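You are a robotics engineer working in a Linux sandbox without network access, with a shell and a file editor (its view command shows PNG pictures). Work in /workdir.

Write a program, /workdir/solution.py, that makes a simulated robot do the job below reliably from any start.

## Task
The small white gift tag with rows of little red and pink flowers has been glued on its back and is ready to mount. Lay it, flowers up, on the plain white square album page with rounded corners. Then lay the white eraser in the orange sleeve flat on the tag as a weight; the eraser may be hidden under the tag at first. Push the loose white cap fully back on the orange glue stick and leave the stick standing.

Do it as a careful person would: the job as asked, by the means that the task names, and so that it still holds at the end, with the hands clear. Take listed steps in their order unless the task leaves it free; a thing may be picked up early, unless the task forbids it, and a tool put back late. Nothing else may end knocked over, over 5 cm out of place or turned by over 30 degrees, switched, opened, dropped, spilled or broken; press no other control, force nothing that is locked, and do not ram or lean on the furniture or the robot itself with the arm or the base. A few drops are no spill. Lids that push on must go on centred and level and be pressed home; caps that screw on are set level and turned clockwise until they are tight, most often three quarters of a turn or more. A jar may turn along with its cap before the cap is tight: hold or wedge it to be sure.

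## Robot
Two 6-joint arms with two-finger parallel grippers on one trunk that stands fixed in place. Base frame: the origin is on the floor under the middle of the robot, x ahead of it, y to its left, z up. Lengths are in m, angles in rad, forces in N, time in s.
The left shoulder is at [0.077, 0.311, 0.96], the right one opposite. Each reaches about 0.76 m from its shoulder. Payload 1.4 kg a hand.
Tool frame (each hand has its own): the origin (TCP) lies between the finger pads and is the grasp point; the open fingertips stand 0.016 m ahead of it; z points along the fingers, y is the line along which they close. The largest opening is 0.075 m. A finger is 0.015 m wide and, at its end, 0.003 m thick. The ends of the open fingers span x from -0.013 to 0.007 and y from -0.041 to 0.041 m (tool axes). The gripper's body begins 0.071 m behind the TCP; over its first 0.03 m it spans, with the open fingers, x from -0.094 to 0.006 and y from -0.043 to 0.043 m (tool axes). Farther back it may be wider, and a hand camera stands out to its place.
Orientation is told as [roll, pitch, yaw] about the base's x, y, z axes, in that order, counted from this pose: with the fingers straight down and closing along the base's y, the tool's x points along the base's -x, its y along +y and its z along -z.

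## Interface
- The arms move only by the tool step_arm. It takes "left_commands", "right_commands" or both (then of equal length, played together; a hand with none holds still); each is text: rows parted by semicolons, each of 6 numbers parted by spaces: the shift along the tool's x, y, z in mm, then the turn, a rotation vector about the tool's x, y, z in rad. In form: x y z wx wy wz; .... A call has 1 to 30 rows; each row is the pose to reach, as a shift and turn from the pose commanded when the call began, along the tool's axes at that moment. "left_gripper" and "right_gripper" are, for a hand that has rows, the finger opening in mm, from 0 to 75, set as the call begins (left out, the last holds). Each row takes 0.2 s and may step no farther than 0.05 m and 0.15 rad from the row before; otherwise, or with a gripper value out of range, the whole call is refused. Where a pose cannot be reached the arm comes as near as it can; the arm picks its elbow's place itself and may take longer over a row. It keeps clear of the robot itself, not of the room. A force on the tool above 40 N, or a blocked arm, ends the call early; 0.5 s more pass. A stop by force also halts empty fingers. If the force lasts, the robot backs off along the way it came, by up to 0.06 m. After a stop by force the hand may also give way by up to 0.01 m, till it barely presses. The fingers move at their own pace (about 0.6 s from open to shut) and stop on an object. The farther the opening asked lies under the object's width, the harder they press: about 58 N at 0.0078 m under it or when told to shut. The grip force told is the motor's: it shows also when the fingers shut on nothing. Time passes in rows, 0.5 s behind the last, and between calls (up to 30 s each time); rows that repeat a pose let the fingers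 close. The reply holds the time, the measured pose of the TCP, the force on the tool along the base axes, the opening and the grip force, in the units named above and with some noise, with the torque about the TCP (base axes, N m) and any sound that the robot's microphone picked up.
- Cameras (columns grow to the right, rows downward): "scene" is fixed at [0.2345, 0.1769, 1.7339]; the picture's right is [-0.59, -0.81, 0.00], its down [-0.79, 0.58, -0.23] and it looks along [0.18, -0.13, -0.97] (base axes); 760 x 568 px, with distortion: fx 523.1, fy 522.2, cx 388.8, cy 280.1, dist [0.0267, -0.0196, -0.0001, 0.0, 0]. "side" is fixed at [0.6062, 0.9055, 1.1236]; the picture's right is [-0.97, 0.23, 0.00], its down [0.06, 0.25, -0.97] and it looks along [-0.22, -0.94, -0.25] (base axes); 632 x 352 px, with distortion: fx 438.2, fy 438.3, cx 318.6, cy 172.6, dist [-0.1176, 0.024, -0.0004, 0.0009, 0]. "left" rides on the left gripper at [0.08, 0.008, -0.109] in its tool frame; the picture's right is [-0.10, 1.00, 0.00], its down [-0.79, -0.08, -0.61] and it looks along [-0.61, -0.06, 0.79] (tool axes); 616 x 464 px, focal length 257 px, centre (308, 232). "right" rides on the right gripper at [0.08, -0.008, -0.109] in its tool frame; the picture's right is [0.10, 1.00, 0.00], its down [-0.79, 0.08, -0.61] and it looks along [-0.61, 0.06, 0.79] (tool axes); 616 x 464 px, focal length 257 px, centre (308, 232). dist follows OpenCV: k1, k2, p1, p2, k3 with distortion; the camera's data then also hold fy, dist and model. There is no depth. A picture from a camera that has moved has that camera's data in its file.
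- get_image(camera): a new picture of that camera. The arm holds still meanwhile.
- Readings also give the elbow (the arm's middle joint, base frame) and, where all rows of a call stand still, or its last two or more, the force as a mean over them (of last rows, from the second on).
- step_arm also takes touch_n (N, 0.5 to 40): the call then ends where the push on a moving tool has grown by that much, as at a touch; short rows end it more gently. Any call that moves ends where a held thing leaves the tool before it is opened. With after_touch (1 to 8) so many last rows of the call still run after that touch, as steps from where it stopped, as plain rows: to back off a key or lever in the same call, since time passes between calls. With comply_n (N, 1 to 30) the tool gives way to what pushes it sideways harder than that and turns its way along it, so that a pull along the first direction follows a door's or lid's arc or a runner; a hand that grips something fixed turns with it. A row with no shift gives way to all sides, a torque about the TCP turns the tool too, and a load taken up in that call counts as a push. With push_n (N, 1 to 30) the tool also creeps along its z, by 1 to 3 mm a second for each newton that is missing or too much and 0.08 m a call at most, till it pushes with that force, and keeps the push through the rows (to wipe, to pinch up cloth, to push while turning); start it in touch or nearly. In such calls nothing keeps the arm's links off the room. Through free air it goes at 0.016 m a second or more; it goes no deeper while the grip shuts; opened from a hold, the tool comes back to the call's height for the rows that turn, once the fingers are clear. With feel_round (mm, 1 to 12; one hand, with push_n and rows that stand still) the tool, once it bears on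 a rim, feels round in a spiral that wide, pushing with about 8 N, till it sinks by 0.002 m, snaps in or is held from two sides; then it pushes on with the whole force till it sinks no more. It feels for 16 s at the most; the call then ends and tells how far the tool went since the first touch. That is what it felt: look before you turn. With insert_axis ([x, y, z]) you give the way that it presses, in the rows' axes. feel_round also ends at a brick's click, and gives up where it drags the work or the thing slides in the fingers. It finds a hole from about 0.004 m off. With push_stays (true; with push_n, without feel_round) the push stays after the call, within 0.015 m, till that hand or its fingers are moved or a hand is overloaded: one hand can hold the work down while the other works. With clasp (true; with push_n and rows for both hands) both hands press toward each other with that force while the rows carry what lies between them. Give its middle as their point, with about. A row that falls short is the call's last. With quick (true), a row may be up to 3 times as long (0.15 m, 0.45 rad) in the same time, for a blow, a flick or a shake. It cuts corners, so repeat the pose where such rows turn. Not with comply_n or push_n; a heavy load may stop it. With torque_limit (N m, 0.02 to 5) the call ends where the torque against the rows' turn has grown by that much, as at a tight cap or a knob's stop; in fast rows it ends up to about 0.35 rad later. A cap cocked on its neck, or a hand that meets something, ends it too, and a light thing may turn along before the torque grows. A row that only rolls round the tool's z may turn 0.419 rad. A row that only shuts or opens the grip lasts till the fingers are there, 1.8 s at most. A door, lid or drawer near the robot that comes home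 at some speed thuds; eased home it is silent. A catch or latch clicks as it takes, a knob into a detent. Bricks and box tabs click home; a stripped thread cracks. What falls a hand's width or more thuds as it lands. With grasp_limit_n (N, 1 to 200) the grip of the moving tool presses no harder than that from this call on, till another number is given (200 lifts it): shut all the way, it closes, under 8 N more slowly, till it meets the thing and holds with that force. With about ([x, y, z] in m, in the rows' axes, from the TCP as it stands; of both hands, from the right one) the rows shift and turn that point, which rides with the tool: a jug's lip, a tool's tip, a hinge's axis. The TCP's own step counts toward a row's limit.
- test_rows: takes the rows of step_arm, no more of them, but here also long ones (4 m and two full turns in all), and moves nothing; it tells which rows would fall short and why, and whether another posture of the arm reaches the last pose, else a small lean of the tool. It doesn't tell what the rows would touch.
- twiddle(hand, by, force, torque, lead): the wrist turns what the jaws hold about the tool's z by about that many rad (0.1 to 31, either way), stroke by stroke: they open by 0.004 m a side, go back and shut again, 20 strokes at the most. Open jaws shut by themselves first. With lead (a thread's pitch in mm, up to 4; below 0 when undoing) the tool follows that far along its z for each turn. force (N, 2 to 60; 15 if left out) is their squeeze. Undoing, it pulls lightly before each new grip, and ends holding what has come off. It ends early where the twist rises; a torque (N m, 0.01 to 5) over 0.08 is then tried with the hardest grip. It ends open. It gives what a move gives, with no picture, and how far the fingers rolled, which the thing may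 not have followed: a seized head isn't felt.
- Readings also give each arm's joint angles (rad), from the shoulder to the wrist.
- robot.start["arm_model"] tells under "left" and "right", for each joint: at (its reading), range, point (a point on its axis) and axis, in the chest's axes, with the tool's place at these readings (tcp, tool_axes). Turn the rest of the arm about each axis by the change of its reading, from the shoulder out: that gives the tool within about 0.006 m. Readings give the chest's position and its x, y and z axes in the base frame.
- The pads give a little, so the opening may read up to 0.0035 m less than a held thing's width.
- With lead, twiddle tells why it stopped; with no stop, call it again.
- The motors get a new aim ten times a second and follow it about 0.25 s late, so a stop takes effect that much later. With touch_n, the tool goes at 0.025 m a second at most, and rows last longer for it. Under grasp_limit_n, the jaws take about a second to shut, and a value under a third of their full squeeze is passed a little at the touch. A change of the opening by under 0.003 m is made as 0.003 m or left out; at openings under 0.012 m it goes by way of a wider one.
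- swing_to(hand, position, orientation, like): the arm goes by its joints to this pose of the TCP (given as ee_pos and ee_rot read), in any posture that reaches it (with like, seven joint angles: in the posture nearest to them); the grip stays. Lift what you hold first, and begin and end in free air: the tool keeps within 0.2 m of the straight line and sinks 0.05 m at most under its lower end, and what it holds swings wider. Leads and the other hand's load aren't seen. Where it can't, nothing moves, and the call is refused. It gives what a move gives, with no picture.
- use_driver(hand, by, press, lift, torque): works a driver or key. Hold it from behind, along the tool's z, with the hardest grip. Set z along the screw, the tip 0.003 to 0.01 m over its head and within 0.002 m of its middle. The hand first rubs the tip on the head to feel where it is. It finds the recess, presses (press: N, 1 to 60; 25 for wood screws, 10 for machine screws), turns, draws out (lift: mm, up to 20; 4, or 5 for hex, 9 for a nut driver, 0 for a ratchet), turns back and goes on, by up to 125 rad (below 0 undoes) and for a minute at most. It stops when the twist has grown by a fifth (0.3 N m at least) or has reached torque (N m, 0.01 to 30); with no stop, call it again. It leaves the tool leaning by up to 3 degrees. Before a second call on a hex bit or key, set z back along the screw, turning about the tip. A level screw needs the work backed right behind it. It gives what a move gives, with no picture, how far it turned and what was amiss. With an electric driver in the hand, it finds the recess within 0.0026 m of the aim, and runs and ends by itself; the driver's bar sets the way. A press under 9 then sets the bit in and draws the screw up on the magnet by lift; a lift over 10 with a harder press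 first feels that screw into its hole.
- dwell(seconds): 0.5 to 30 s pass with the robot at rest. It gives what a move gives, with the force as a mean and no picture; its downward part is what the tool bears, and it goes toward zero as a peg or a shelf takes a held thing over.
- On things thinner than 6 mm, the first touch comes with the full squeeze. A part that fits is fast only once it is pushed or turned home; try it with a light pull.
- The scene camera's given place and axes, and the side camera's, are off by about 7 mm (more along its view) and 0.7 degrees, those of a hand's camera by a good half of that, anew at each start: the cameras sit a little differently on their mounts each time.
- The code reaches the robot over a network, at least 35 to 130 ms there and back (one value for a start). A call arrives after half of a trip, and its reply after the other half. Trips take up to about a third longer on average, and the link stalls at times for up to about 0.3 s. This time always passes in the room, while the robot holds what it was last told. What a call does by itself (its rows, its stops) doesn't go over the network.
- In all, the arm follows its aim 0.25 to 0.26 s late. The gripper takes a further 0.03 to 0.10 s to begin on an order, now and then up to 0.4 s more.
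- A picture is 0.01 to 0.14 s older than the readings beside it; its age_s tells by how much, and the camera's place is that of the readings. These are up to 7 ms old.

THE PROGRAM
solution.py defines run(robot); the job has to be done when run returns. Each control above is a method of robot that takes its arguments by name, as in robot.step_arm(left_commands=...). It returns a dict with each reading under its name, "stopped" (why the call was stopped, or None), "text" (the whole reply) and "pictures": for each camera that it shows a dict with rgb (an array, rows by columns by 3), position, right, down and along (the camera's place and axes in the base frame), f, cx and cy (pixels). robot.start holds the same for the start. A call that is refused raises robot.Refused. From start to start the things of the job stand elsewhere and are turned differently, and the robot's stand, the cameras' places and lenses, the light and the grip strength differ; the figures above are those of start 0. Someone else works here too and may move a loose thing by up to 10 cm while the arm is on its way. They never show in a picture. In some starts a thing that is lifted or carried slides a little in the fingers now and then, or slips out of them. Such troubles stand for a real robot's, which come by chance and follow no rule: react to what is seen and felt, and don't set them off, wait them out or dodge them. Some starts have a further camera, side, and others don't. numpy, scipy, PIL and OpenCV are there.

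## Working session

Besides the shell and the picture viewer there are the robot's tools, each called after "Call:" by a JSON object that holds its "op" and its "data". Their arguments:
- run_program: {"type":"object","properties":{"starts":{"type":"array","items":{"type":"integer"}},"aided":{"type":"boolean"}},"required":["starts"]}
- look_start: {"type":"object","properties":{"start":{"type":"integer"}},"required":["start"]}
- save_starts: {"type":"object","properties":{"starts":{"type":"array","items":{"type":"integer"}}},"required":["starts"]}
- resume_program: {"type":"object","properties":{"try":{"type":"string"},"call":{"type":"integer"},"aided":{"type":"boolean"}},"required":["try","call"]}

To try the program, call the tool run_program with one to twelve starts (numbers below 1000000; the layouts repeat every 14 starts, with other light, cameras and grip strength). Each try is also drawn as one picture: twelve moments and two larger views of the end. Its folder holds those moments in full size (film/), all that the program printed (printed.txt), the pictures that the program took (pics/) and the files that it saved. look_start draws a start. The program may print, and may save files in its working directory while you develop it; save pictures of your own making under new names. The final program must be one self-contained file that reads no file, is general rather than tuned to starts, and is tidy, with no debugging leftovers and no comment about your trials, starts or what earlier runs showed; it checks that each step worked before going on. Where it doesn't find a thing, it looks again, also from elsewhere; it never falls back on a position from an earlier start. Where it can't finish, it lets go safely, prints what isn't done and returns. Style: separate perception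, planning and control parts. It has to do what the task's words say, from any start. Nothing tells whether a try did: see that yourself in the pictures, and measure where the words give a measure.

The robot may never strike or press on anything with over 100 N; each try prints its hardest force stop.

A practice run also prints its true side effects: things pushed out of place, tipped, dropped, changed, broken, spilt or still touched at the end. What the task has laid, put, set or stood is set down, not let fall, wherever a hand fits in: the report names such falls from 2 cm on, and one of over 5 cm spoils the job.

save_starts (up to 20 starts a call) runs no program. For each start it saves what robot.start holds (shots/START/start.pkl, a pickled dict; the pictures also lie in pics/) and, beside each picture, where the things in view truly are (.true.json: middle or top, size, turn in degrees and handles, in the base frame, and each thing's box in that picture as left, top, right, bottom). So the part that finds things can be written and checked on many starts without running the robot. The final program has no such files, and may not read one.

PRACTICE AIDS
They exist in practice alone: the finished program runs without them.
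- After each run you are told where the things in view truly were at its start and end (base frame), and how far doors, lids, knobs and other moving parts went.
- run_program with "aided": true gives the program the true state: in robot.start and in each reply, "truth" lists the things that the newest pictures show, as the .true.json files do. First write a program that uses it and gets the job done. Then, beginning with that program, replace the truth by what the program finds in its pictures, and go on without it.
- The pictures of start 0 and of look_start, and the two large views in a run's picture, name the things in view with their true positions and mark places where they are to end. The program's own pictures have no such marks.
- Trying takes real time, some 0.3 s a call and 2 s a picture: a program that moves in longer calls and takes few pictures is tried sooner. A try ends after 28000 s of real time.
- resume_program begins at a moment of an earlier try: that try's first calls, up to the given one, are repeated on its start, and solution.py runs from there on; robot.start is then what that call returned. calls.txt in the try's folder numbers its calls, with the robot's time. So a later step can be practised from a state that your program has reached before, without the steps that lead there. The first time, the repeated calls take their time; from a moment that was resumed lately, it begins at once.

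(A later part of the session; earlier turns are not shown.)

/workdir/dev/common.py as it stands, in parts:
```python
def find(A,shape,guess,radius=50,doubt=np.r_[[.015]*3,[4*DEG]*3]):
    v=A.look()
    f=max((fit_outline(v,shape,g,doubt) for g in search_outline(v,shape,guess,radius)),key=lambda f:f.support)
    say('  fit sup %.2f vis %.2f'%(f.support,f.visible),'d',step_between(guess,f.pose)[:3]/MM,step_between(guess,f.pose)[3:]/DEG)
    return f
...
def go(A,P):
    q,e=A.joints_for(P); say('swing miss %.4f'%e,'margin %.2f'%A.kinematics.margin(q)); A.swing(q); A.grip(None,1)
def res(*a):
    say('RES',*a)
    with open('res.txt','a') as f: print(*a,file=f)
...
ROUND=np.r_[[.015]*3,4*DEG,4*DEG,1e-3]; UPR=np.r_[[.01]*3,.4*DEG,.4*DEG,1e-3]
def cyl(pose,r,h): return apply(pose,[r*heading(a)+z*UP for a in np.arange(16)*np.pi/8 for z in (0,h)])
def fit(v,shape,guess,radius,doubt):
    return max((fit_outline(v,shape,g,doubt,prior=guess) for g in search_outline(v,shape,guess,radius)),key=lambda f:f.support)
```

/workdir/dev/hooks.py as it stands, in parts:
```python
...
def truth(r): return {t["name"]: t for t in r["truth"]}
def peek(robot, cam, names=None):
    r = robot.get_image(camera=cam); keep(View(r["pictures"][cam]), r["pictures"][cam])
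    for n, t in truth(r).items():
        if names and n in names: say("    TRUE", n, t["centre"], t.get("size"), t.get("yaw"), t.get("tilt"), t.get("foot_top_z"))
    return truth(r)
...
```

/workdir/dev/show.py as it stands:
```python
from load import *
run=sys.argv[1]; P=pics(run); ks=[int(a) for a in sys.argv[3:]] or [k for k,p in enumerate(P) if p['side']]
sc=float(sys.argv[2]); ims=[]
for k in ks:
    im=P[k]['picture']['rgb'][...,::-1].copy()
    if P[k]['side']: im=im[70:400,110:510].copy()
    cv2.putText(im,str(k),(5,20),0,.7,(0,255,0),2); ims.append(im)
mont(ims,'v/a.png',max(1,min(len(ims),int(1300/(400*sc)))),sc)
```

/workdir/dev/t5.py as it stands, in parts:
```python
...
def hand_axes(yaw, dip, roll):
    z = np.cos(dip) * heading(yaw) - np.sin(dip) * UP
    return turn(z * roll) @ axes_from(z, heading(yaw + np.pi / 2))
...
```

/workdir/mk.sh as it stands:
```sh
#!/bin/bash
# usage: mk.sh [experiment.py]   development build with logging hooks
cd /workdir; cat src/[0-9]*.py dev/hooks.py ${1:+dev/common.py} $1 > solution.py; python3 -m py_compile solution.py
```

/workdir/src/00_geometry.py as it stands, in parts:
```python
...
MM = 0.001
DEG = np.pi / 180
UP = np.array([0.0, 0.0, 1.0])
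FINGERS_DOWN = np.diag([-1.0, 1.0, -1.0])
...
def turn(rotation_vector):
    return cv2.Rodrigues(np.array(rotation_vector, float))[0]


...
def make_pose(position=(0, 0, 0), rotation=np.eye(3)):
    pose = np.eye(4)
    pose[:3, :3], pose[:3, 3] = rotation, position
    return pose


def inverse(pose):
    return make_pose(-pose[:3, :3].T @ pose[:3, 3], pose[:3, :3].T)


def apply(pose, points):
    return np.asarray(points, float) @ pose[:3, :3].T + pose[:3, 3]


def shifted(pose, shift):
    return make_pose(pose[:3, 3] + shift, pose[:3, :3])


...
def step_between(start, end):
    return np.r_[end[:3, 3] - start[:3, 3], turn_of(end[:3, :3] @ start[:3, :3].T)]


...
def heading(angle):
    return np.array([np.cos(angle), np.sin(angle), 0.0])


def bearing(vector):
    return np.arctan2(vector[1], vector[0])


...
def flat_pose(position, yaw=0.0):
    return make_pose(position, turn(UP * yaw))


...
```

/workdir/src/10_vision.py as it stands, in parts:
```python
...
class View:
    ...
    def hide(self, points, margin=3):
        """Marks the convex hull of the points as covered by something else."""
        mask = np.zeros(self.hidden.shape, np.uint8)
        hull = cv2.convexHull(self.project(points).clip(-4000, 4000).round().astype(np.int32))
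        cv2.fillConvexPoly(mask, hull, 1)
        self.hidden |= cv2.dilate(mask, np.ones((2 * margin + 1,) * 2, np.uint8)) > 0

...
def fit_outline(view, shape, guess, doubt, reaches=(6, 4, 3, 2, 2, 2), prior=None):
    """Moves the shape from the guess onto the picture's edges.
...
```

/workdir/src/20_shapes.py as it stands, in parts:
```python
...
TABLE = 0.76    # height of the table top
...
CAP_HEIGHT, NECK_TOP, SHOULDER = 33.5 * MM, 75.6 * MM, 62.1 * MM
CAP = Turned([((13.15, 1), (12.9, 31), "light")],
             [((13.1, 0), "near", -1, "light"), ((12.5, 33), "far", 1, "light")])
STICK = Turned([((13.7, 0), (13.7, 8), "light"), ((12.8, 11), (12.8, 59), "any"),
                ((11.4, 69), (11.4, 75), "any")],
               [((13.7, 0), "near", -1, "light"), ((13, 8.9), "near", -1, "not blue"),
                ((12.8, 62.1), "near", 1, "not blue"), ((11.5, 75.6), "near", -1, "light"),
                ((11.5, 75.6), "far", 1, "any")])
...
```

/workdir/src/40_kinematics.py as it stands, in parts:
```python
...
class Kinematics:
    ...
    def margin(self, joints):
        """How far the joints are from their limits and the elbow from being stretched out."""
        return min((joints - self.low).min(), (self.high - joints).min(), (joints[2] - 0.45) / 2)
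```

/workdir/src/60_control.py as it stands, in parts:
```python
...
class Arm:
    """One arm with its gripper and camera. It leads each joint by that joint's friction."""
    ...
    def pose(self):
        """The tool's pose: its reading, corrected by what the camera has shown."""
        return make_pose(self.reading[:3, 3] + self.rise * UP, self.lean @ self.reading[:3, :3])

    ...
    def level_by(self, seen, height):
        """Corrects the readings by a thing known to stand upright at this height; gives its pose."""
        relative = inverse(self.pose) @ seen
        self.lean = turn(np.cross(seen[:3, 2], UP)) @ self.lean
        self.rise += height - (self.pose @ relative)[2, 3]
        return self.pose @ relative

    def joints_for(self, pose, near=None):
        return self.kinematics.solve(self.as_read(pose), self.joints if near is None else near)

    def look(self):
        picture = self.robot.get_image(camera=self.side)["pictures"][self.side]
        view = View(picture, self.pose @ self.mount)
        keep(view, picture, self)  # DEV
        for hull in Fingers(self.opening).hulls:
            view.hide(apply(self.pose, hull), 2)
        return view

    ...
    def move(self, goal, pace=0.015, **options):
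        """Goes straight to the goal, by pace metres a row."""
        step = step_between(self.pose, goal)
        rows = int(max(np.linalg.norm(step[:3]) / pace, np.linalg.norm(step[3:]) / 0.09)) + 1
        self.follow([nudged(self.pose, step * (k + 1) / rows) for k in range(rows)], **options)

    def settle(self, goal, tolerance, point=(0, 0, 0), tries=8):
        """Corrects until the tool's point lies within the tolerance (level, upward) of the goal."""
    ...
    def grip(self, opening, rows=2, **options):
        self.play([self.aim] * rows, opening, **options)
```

```bash
cd /workdir && sed -n 1,42p runs/019_start1/dev.txt | cut -c1-150; echo; sed -n 8,42p runs/019_start3/dev.txt | cut -c1-150; python3 dev/show.py 019_start3 .8 2 3 4 5 6 7 8 9
```

```text
RES dip 90
swing miss 0.0000 margin 0.49
    l t 1.6 p [426.9 -74.2 894.2] lag [ 3.3  0.6 -4.2] F [-6.1  3.8 -1.1] w 74.9 g 0.1  
    l t 2.4 p [427.5 -73.7 894.1] lag [ 2.7  0.1 -4.1] F [-4.5  3.   0.3] w 74.9 g 0.1  
swing miss 0.0000 margin 0.26
    r t 3.8 p [ 475.5 -237.8  884.2] lag [1.5 0.8 0.8] F [-5.5 -0.7 -1.5] w 74.9 g 0.1  
    r t 4.6 p [ 475.7 -238.2  884.2] lag [1.3 1.2 0.8] F [-1.3  0.2 -0.8] w 74.9 g 0.1  
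    PIC 0 right
  fit sup 0.88 vis 1.00 d [-2.67 -0.51  1.21] [-0.51  0.51 -0.  ]
    r t 6.9 p [ 444.  -159.2  890. ] lag [-6.1 10.5  5.6] F [-0.7 -4.8 -1.4] w 74.6 g 0.0  
    r t 8.7 p [ 438.1 -151.1  823.4] lag [-2.1  1.7 -6.5] F [ 0.3 -0.1  1.6] w 49.8 g 0.0  
    PIC 1 right
  fit sup 0.97 vis 1.00 d [-2.03  0.63 -0.84] [0.05 0.21 0.  ]
    r t 9.9 p [ 436.7 -151.3  809.3] lag [ -3.5   2.6 -26.1] F [-0.6 -0.9  1.4] w 49.8 g 0.1  
    r t 10.9 p [ 435.8 -151.4  807.6] lag [ -2.6   2.7 -24.4] F [-2.3 -0.9  2. ] w 49.8 g 0.1  
    r t 11.9 p [ 434.  -152.5  805.3] lag [ -0.7   3.6 -22.1] F [-4.8 -2.4  0.4] w 49.8 g 0.0  
    r t 12.9 p [ 437.2 -151.2  805.5] lag [ -3.9   2.3 -22.3] F [-0.5  0.2  1.1] w 49.8 g 0.1  
    r t 13.7 p [ 437.1 -151.3  805.6] lag [ -3.6   1.7 -22.4] F [-0.5  0.   0.3] w 49.8 g 0.0  
    r t 14.5 p [ 436.9 -151.   805.6] lag [ -3.7   2.3 -22.4] F [-2.4 -1.3  0.1] w 49.8 g 0.1  
    r t 15.3 p [ 436.9 -150.8  805.3] lag [ -3.6   1.9 -22.1] F [-2.  -0.9  1.1] w 49.8 g 0.0  
    r t 16.1 p [ 436.8 -150.8  805.4] lag [ -3.4   1.7 -22.2] F [-2.  -0.5  1.1] w 49.8 g 0.1  
    PIC 2 right
  fit sup 0.95 vis 1.00 d [ 0.27 -0.04 -0.24] [ 0.02 -0.14  0.  ]
    r t 19.7 p [ 436.2 -150.8  805.8] lag [ -2.8   1.7 -22.6] F [-2.1 -1.2  1.2] w 24.8 g 10.1  
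    PIC 3 right
  fit sup 0.96 vis 0.75 d [ 0.13 -0.86 -0.03] [-0.27 -0.49  0.  ]
    r t 22.2 p [ 435.8 -164.1  918.1] lag [ 1.7 13.8 -4.1] F [-6.  -4.1 -6.4] w 24.8 g 9.4  
    PIC 4 right
  fit sup 0.93 vis 0.75 d [-0.04 -0.14  0.12] [-0.24 -0.25  0.  ]
    r t 24.4 p [ 473.  -238.1  920.9] lag [  0.7   0.8 -21.2] F [-9.9 -1.1 -0.8] w 24.8 g 9.5  
    PIC 5 right
    PIC 6 left
RES high R [ 1.8  0.5 33.1] slip [ 0.1 -0.  -0.6] sup 0.86 0.73 Fz -0.8 L [-1.  -0.4 40. ] sup 0.93 0.57
    r t 25.9 p [ 470.6 -237.9  907. ] lag [  0.3   2.1 -10.5] F [9.2 2.  0.8] w 24.8 g 10.3  
    r t 26.9 p [ 469.9 -236.9  909.8] lag [  1.    0.7 -13.3] F [11.2  2.7  1.4] w 24.8 g 10.0  
    r t 27.9 p [ 469.  -238.5  907. ] lag [ -0.1   0.6 -23.6] F [-6.4 -1.  -0.2] w 24.8 g 10.1  
    r t 28.9 p [ 471.2 -236.6  912.5] lag [ -0.3   0.8 -16. ] F [6.  0.  0.8] w 24.8 g 10.4  
    r t 29.9 p [ 471.  -238.2  910.7] lag [  0.1   0.6 -14.2] F [-1.3 -0.1 -1.3] w 24.8 g 9.9  
    r t 30.9 p [ 470.1 -236.6  907.8] lag [ -1.2   0.7 -22.7] F [3.4 0.6 2.8] w 24.8 g 10.3  
    r t 31.9 p [ 471.2 -238.4  910.5] lag [ -0.6   0.9 -17.5] F [-1.2  0.  -0.6] w 24.8 g 9.8  
    r t 32.9 p [ 472.6 -236.6  914.5] lag [ -1.8   1.3 -18. ] F [-7.8 -0.4 -3.4] w 24.8 g 9.6  
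    PIC 7 right

    PIC 0 right
  fit sup 0.97 vis 1.00 d [ 4.82 -0.29  1.55] [-0.49 -1.34  0.  ]
    r t 6.7 p [ 440.3 -151.   891.7] lag [-0.4  1.1  2.8] F [5.5 1.6 0.1] w 75.0 g 0.2  
    r t 8.5 p [ 439.4 -150.6  821.7] lag [-2.8 -0.3 -3.9] F [ 0.8 -0.4  2. ] w 50.0 g 0.1  
    PIC 1 right
  fit sup 1.00 vis 1.00 d [ 0.41  2.45 -1.14] [ 0.16 -0.12  0.  ]
    r t 9.8 p [ 439.6 -148.4  789.4] lag [-3.2 -0.4 -5.6] F [-2.6 -2.6  2.7] w 50.0 g 0.1  
    r t 10.7 p [ 440.3 -148.1  790.6] lag [1.4 1.4 4.6] F [ 6.6  1.9 -2.4] w 50.0 g 0.1  
    PIC 2 right
  fit sup 0.97 vis 1.00 d [0.34 0.02 0.96] [-0.03 -0.06  0.  ]
    r t 14.4 p [ 441.3 -147.4  791.5] lag [0.4 0.7 3.7] F [1.9 0.1 0. ] w 24.8 g 10.6  
    PIC 3 right
  fit sup 0.87 vis 0.65 d [ 0.21 -0.11  0.16] [ 0.01 -0.06  0.  ]
    r t 16.7 p [ 442.8 -147.6  891.3] lag [0.4 1.  7.7] F [ 0.6 -1.2 -1.6] w 24.8 g 10.1  
    PIC 4 right
  fit sup 0.67 vis 0.65 d [-3.68 -1.99  4.37] [ 0.14 -0.01  0.  ]
    r t 19.2 p [ 549.8 -121.2  883.5] lag [ 0.7 -2.2 -3.6] F [-8.3 -3.  -1.1] w 24.8 g 10.2  
    PIC 5 right
    PIC 6 left
RES high R [-0.7  0.3 21.6] slip [ 4.   0.4 -4.4] sup 0.91 0.87 Fz -1.1 L [ 3.1 -0.3 17.9] sup 0.78 0.57
    r t 20.7 p [ 549.2 -118.6  868.2] lag [0.2 1.4 4.1] F [ 0.5  0.1 -0.2] w 24.8 g 10.0  
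    r t 21.5 p [ 549.9 -120.5  867.4] lag [-0.5 -1.4 -7.7] F [-2.4 -0.7  0.8] w 24.8 g 10.3  
    r t 22.2 p [ 549.5 -117.6  868.1] lag [-0.6 -0.7 -0.5] F [11.9  3.8  2.6] w 24.8 g 10.0  
    r t 23.0 p [ 549.8 -120.2  867.1] lag [-0.4 -2.1 -7.5] F [-10.9  -4.6  -0.1] w 24.8 g 10.3  
    PIC 7 right
RES hover R [-12.4   1.9  19.9] slip [ 4.   0.3 -4.4] sup 0.69 0.67 Fz -0.1
    r t 24.2 p [ 565.6 -114.   868.9] lag [ -5.2  -2.9 -24.2] F [-8.2 -2.2  3.4] w 24.8 g 10.3  
    r t 25.2 p [ 568.6 -113.1  867.5] lag [-12.1  -5.6 -27.6] F [-9.1 -2.8  3.7] w 24.9 g 10.5  
    r t 26.1 p [ 566.3 -115.3  861.8] lag [ -9.6  -3.8 -21.9] F [-2.8 -1.7  2. ] w 24.8 g 10.1  
    r t 26.9 p [ 565.5 -115.1  860.3] lag [ -5.4  -1.1 -15.8] F [-7.3 -2.8  1.8] w 24.7 g 9.9  
    r t 27.7 p [ 567.5 -114.5  857. ] lag [ -9.3  -2.  -16.8] F [6.2 2.7 3.6] w 24.8 g 10.4  
    r t 28.5 p [ 566.7 -113.   856.8] lag [ -7.1  -2.5 -12.6] F [-2.  -1.4  3. ] w 24.7 g 9.9  
    r t 29.2 p [ 566.4 -113.3  852.8] lag [ -9.9  -5.3 -13. ] F [-8.7 -2.3  2.8] w 24.7 g 9.5  
    r t 30.0 p [ 562.7 -115.5  852.4] lag [-2.3 -1.6 -7.9] F [-9.5 -3.2 -0.2] w 24.7 g 9.5  
    r t 32.0 p [ 560.2 -116.9  840. ] lag [-0.  -0.5 -2.9] F [-4.1 -1.2 -0.6] w 24.6 g 8.9  
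```

View /workdir/v/a.png

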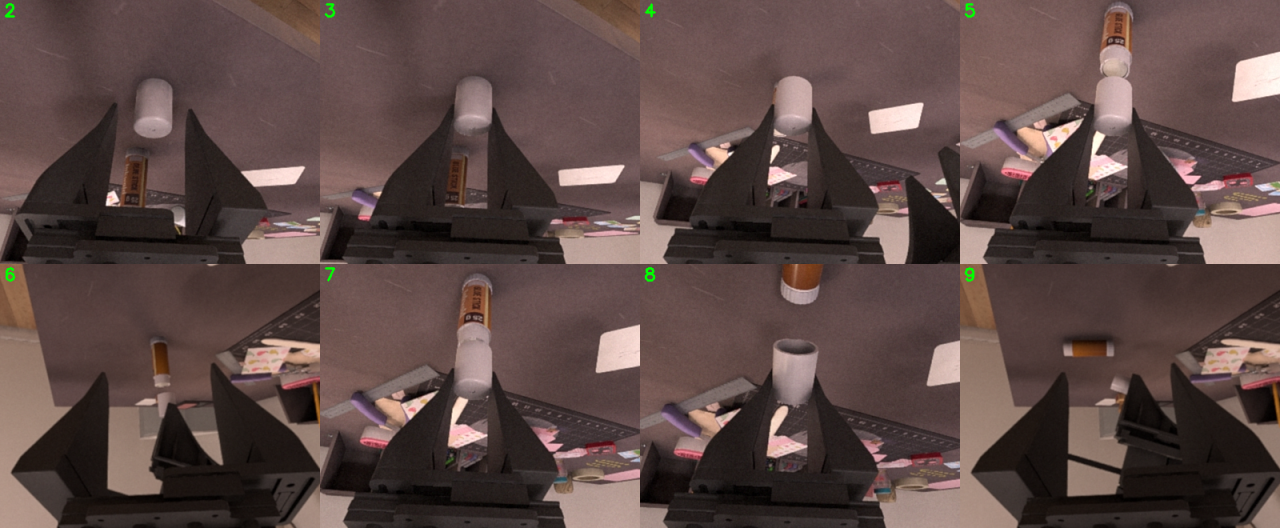

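```bash
cd /workdir && cat > dev/e14.py <<'E'
def run(robot):
    T=truth(robot.start); foot=lambda n:flat_pose([*T[n]['centre'][:2],TABLE])
    cap,stick=foot('glue stick cap'),foot('glue stick')
    R=Arm(robot,'right'); L=Arm(robot,'left'); K=R.kinematics; N=['glue stick cap','glue stick']
    b=bearing(stick[:3,3]-K.base); bc=bearing(cap[:3,3]-K.base)
    for dip in range(75,40,-5):
        q,e=R.joints_for(make_pose(stick[:3,3]+.145*UP,hand_axes(b,dip*DEG,0)))
        if e<1e-4 and K.margin(q)>.3: break
    res('dip',dip)
    go(L,make_pose([.3,.45,1.0],FINGERS_DOWN))
    go(R,make_pose(stick[:3,3]+.125*UP,hand_axes(b,dip*DEG,0)))
    stick=R.level_by(find(R,STICK,stick,50,ROUND).pose,TABLE)
    Rc=hand_axes(bc,dip*DEG,0)
    R.move(make_pose(cap[:3,3]+.13*UP,Rc)); R.move(make_pose(cap[:3,3]+.065*UP,Rc),hold=1,opening=.05)
    cap=find(R,CAP,cap,40,UPR).pose
    R.settle(make_pose(cap[:3,3]+.030*UP,Rc),(1*MM,2*MM)); cap=find(R,CAP,cap,10,UPR).pose
    R.grip(0,6,grasp_limit_n=20); held=inverse(R.pose)@find(R,CAP,cap,10,UPR).pose
    R.move(shifted(R.pose,.11*UP),hold=1)
    def over(z,dx=0,dy=0): return flat_pose(stick[:3,3]+(NECK_TOP+z*MM)*UP+dx*MM*heading(b)+dy*MM*heading(b+np.pi/2),b-bc)@inverse(held)
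    A=turn(-b*UP); off=lambda:(A@((R.pose@held)[:3,3]-apply(stick,NECK_TOP*UP))/MM).round(1)
    def high():
        nonlocal stick,held
        R.move(over(30),pace=.008,hold=1)
        v=R.look(); c=fit_outline(v,CAP,R.pose@held,np.r_[[.001]*3,1*DEG,1*DEG,1e-3],(3,2,2)); v.hide(cyl(c.pose,.0135,CAP_HEIGHT),2)
        s=fit(v,STICK,stick,15,UPR); d=A@(s.position-stick[:3,3])/MM; stick=flat_pose(s.position)
        res('  high stick moved',d.round(1),'slip',(A@(c.position-(R.pose@held)[:3,3])/MM).round(1),'sup %.2f %.2f'%(s.support,c.support))
        return s.support>.7
    high()
    point=held[:3,3]
    def low(tag):
        v=R.look(); v.hide(cyl(R.pose@held,.0135,CAP_HEIGHT),2)
        s=fit_outline(v,STICK,stick,np.r_[.002,.002,.0003,1*DEG,1*DEG,1e-3],(4,3,2,2))
        t=peek(robot,'scene',N); c=t.get('glue stick cap'); st=t.get('glue stick')
        res(tag,off(),'Fz',R.force[2],'lag',(step_between(R.reading,R.aim)[2]/MM).round(1),'neck moved',(A@(apply(s.pose,NECK_TOP*UP)-apply(stick,NECK_TOP*UP))/MM).round(1),'true',c and (c['centre'][2],c['tilt']),st and st['tilt'])
    for dx,dy in ((0,3),(3,0),(0,-2),(-2,0),(0,1),(1,0),(0,0)):
        R.move(over(5,dx,dy),pace=.005); R.settle(over(4,dx,dy),(.8*MM,1.5*MM),point); res('hover',dx,dy,off())
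        R.move(over(-6,dx,dy),pace=.002,hold=1); low('   down')
        if dx or dy:
            R.move(shifted(R.pose,.012*UP),pace=.004)
            if not high(): return
    for z in (-12,-16,-20,-25,-30,-36,-42):
        R.move(over(z),pace=.002,hold=1); low('press %d'%z)
    R.move(R.pose,hold=1); R.grip(.05,4); R.move(shifted(R.pose,.04*UP),hold=1); R.look(); peek(robot,'scene',N)
E
./mk.sh dev/e14.py
```

```text
(no output)
```

Call:
{"op": "run_program", "data": {"starts": [1,3], "aided": true}}

```text
start 1: the program ran to its end; ended at 81 s after 81 calls; force stops 0; side effects: glue stick was pushed out of place; glue stick/cap is still touched; picture: runs/020_start1/film.png
truly, at the start (base frame, m): floral tag middle [0.499, 0.26, 0.772], turned -90.0 degrees; album page middle [0.464, -0.014, 0.76], turned -2.0 degrees; eraser middle [0.5, 0.26, 0.766], turned -90.0 degrees; glue stick middle [0.477, -0.237, 0.803], turned -41.0 degrees; glue stick cap middle [0.44, -0.15, 0.777], turned -90.0 degrees; glue core middle [0.477, -0.237, 0.823], slid to -0.0 (shut 0.0, open 0.012); glue stick knob middle [0.477, -0.237, 0.764], turned to -0.0 degrees (shut 0.0, open 720.0)
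truly, at the end (base frame, m): floral tag middle [0.499, 0.26, 0.772], turned -90.0 degrees; album page middle [0.464, -0.014, 0.76], turned -2.0 degrees; eraser middle [0.5, 0.26, 0.766], turned -90.0 degrees; glue stick middle [0.475, -0.238, 0.836], turned -41.0 degrees; glue stick cap middle [0.475, -0.238, 0.883], turned -98.0 degrees; glue core middle [0.475, -0.238, 0.856], slid to 0.0 (shut 0.0, open 0.012); glue stick knob middle [0.474, -0.237, 0.798], turned to 0.0 degrees (shut 0.0, open 720.0); rubber stamp middle [0.7, -0.46, 0.792], turned -80.0 degrees; offcut card middle [0.779, -0.171, 0.76], turned 19.0 degrees; pear card middle [0.775, -0.118, 0.776], turned 23.0 degrees; ruler middle [0.816, -0.221, 0.762], turned -33.0 degrees; bone folder middle [0.786, -0.061, 0.765], turned -174.0 degrees; punch pliers middle [0.863, -0.147, 0.775], turned 22.0 degrees; pliers handle middle [0.866, -0.191, 0.774], turned to -0.0 degrees (shut 0.0, open 8.0); luggage tag middle [0.869, -0.171, 0.763], turned -179.0 degrees; title card middle [0.7, -0.58, 0.76], turned -94.0 degrees
truly, parts that move: glue core slides from 0 (shut) to 12 (open) mm: -0 at the start, -0 to -0 on the way, 0 at the end; glue stick knob turns from 0 (shut) to 720 (open) degrees: -0 at the start, -0 to 0.1 on the way, 0 at the end; pliers handle turns from 0 (shut) to 8 (open) degrees: -0 at the start, -0 to -0 on the way, -0 at the end

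start 3: the program ran to its end; ended at 118 s after 121 calls; force stops 0; side effects: none; picture: runs/020_start3/film.png
truly, at the start (base frame, m): floral tag middle [0.499, 0.26, 0.772], turned -90.0 degrees; album page middle [0.531, 0.076, 0.76], turned 136.0 degrees; eraser middle [0.5, 0.26, 0.766], turned -90.0 degrees; glue stick middle [0.544, -0.124, 0.803], turned -104.0 degrees; glue stick cap middle [0.44, -0.15, 0.777], turned -90.0 degrees; glue core middle [0.544, -0.124, 0.823], slid to -0.0 (shut 0.0, open 0.012); glue stick knob middle [0.544, -0.124, 0.764], turned to -0.0 degrees (shut 0.0, open 720.0)
truly, at the end (base frame, m): floral tag middle [0.499, 0.26, 0.772], turned -90.0 degrees; album page middle [0.531, 0.076, 0.76], turned 136.0 degrees; eraser middle [0.5, 0.26, 0.766], turned -90.0 degrees; glue stick middle [0.545, -0.124, 0.803], turned -103.0 degrees; glue stick cap middle [0.545, -0.124, 0.842], turned -89.0 degrees; glue stick knob middle [0.545, -0.124, 0.764], turned to 0.0 degrees (shut 0.0, open 720.0); pear card middle [0.775, -0.118, 0.776], turned 23.0 degrees; offcut card middle [0.779, -0.171, 0.76], turned 19.0 degrees; bone folder middle [0.786, -0.061, 0.765], turned -174.0 degrees; ruler middle [0.816, -0.221, 0.762], turned -33.0 degrees; punch pliers middle [0.863, -0.147, 0.775], turned 22.0 degrees; pliers handle middle [0.866, -0.191, 0.774], turned to -0.0 degrees (shut 0.0, open 8.0); glue bottle middle [0.801, 0.114, 0.782], turned 146.0 degrees; luggage tag middle [0.869, -0.171, 0.763], turned -179.0 degrees; luggage tag middle [0.875, -0.127, 0.763], turned 178.0 degrees; luggage tag middle [0.886, -0.134, 0.764], turned 159.0 degrees
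truly, parts that move: glue core slides from 0 (shut) to 12 (open) mm: -0 at the start, -0 to -0 on the way, 0 at the end; glue stick knob turns from 0 (shut) to 720 (open) degrees: -0 at the start, -0 to 0.1 on the way, 0 at the end; pliers handle turns from 0 (shut) to 8 (open) degrees: -0 at the start, -0 to -0 on the way, -0 at the end
```

```bash
cd /workdir && for s in 1 3; do cat runs/020_start$s/res.txt; grep -h -E "TEXT" runs/020_start$s/dev.txt; done
```

```text
dip 75
  high stick moved [-0.9 -2.1  0.7] slip [-0.5 -0.1  0.2] sup 0.87 0.91
hover 0 3 [0.5 2.9 4.5]
   down [ 2.3  1.4 -1.4] Fz 7.7 lag -12.5 neck moved [ 2.2 -0.3 -0.3] true (0.852, 1) 2
  high stick moved [0.6 0.4 0.3] slip [-0.5 -0.1  0.2] sup 0.87 0.94
hover 3 0 [3.6 0.3 3.5]
   down [ 3.5  0.5 -1.6] Fz 6.3 lag -12.4 neck moved [-0.2  0.4  0. ] true (0.853, 1) 0
  high stick moved [ 0.1 -0.4 -0.2] slip [-0.5 -0.1  0.2] sup 0.88 0.91
hover 0 -2 [ 0.5 -2.   3.9]
   down [ 0.4 -2.  -1.3] Fz 4.7 lag -12.6 neck moved [ 0.6  0.7 -0.1] true (0.853, 1) 1
  high stick moved [-0.4  1.6  0.6] slip [-0.5 -0.1  0.2] sup 0.93 0.88
hover -2 0 [-1.6 -0.2  4.6]
   down [ 1.3  0.4 -2. ] Fz 5.3 lag -11.8 neck moved [ 4.5 -0.4 -0.3] true (0.853, 1) 4
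  high stick moved [-0.  -0.1 -0.6] slip [-0.5 -0.1  0.2] sup 0.91 0.88
hover 0 1 [0.4 0.6 3.3]
   down [ 2.1  0.3 -1.4] Fz 4.4 lag -12.5 neck moved [ 2.8  0.1 -0. ] true (0.853, 1) 2
  high stick moved [ 0.4 -1.   0.3] slip [-0.4 -0.1  0.1] sup 0.90 0.91
hover 1 0 [0.9 0.8 4.4]
   down [ 2.   0.4 -5. ] Fz 1.8 lag -8.9 neck moved [1.  0.3 0.1] true (0.849, 1) 1
  high stick moved [ 21.8   4.8 -14.3] slip [-0.5 -0.1  0.3] sup 0.62 0.74
dip 65
  high stick moved [ 0.  -0.4  0.2] slip [-0.6  0.   0.2] sup 0.96 0.85
hover 0 3 [0.6 3.4 3. ]
   down [3.2 3.  0.2] Fz 5.0 lag -16.4 neck moved [ 2.   1.7 -0.5] true (0.853, 0) 1
  high stick moved [-0.   0.1  0.3] slip [-0.5  0.   0.1] sup 0.97 0.75
hover 3 0 [ 2.6 -0.6  3.2]
   down [5.7 0.6 0.4] Fz 5.9 lag -16.7 neck moved [ 3.6  1.3 -0.6] true (0.853, 0) 2
  high stick moved [0.4 0.5 0.2] slip [-0.3  0.  -0.2] sup 0.99 0.80
hover 0 -2 [ 0.7 -2.7  4. ]
   down [ 3.7 -0.6  0.2] Fz 5.2 lag -16.5 neck moved [ 3.4  1.3 -0.6] true (0.853, 0) 3
  high stick moved [0.  1.6 0.2] slip [-1.7 -0.1  0.3] sup 0.96 0.88
hover -2 0 [-2.8 -0.   4. ]
   down [ 2.   0.2 -0.1] Fz 3.7 lag -16.0 neck moved [ 0.5 -0.1 -1.1] true (0.853, 3) 4
  high stick moved [-0.3  0.9 -0.9] slip [-1.8 -0.1  0.4] sup 0.98 0.88
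hover 0 1 [-0.2  1.2  3. ]
   down [ 6.9 -0.3  0.7] Fz 3.8 lag -16.9 neck moved [ 1.8 -1.8 -0.9] true (0.853, 2) 6
  high stick moved [ 0.4 -0.8  0.9] slip [-1.5 -0.1  0. ] sup 0.95 0.83
hover 1 0 [0.4 0.  3.2]
   down [ 4.7 -0.3 -0.3] Fz 3.3 lag -16.0 neck moved [ 3.7 -0.8 -0.6] true (0.853, 3) 3
  high stick moved [ 0.2 -1.1 -0.2] slip [-2.3 -0.1  0.2] sup 0.97 0.88
hover 0 0 [-1.3  0.6  0.7]
   down [ 6.6 -0.8 -0.1] Fz 3.1 lag -16.2 neck moved [ 3.7 -1.1 -1. ] true (0.853, 5) 6
press -12 [13.7  2.1 -0.3] Fz 2.3 lag -22.0 neck moved [-0.2  0.7 -0.4] true (0.853, 3) 11
press -16 [16.6 -0.3 -1.3] Fz 2.9 lag -25.6 neck moved [ 0.1 -0.7 -0.8] true (0.852, 2) 12
press -20 [  7.    0.4 -11.2] Fz 3.5 lag -19.7 neck moved [ 0.9  0.  -1.1] true (0.843, 4) 4
press -25 [  9.3  -0.  -11.2] Fz 5.9 lag -24.2 neck moved [ 2.7 -0.3 -1.1] true (0.843, 4) 6
press -30 [ 11.6  -0.2 -11.4] Fz 8.5 lag -29.0 neck moved [ 4.2 -0.6 -1.2] true (0.843, 4) 7
press -36 [ 18.9  -1.  -12.1] Fz 6.7 lag -34.0 neck moved [ 3.8 -0.7 -1. ] true (0.843, 8) 11
press -42 [ 22.9   0.9 -12.6] Fz 7.7 lag -40.2 neck moved [ 0.   0.4 -0.9] true (0.842, 11) 13
```

```bash
cd /workdir; ls; wc -l src/* dev/*.py; cat mk.sh
```

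```text
__pycache__
crops.py
dev
mk.sh
mont.py
pics
plot.py
runs
shots
solution.py
src
start0
summ.py
v
   95 src/00_geometry.py
  212 src/10_vision.py
  133 src/20_shapes.py
   56 src/40_kinematics.py
  124 src/60_control.py
   19 dev/bundle.py
   33 dev/common.py
   18 dev/e1.py
   13 dev/e10.py
   29 dev/e11.py
    9 dev/e12.py
   18 dev/e13.py
   43 dev/e14.py
   17 dev/e2.py
    7 dev/e3.py
   16 dev/e4.py
   18 dev/e5.py
   26 dev/e6.py
   12 dev/e7.py
   32 dev/e8.py
   40 dev/e9.py
   83 dev/fingfit.py
   27 dev/hooks.py
   39 dev/kin.py
   39 dev/lib.py
   35 dev/load.py
    8 dev/show.py
   23 dev/t1.py
   19 dev/t2.py
   15 dev/t3.py
   19 dev/t4.py
   29 dev/t5.py
    5 dev/t6.py
   26 dev/t7.py
   28 dev/t8.py
 1365 total
#!/bin/bash
# usage: mk.sh [experiment.py]   development build with logging hooks
cd /workdir; cat src/[0-9]*.py dev/hooks.py ${1:+dev/common.py} $1 > solution.py; python3 -m py_compile solution.py
```

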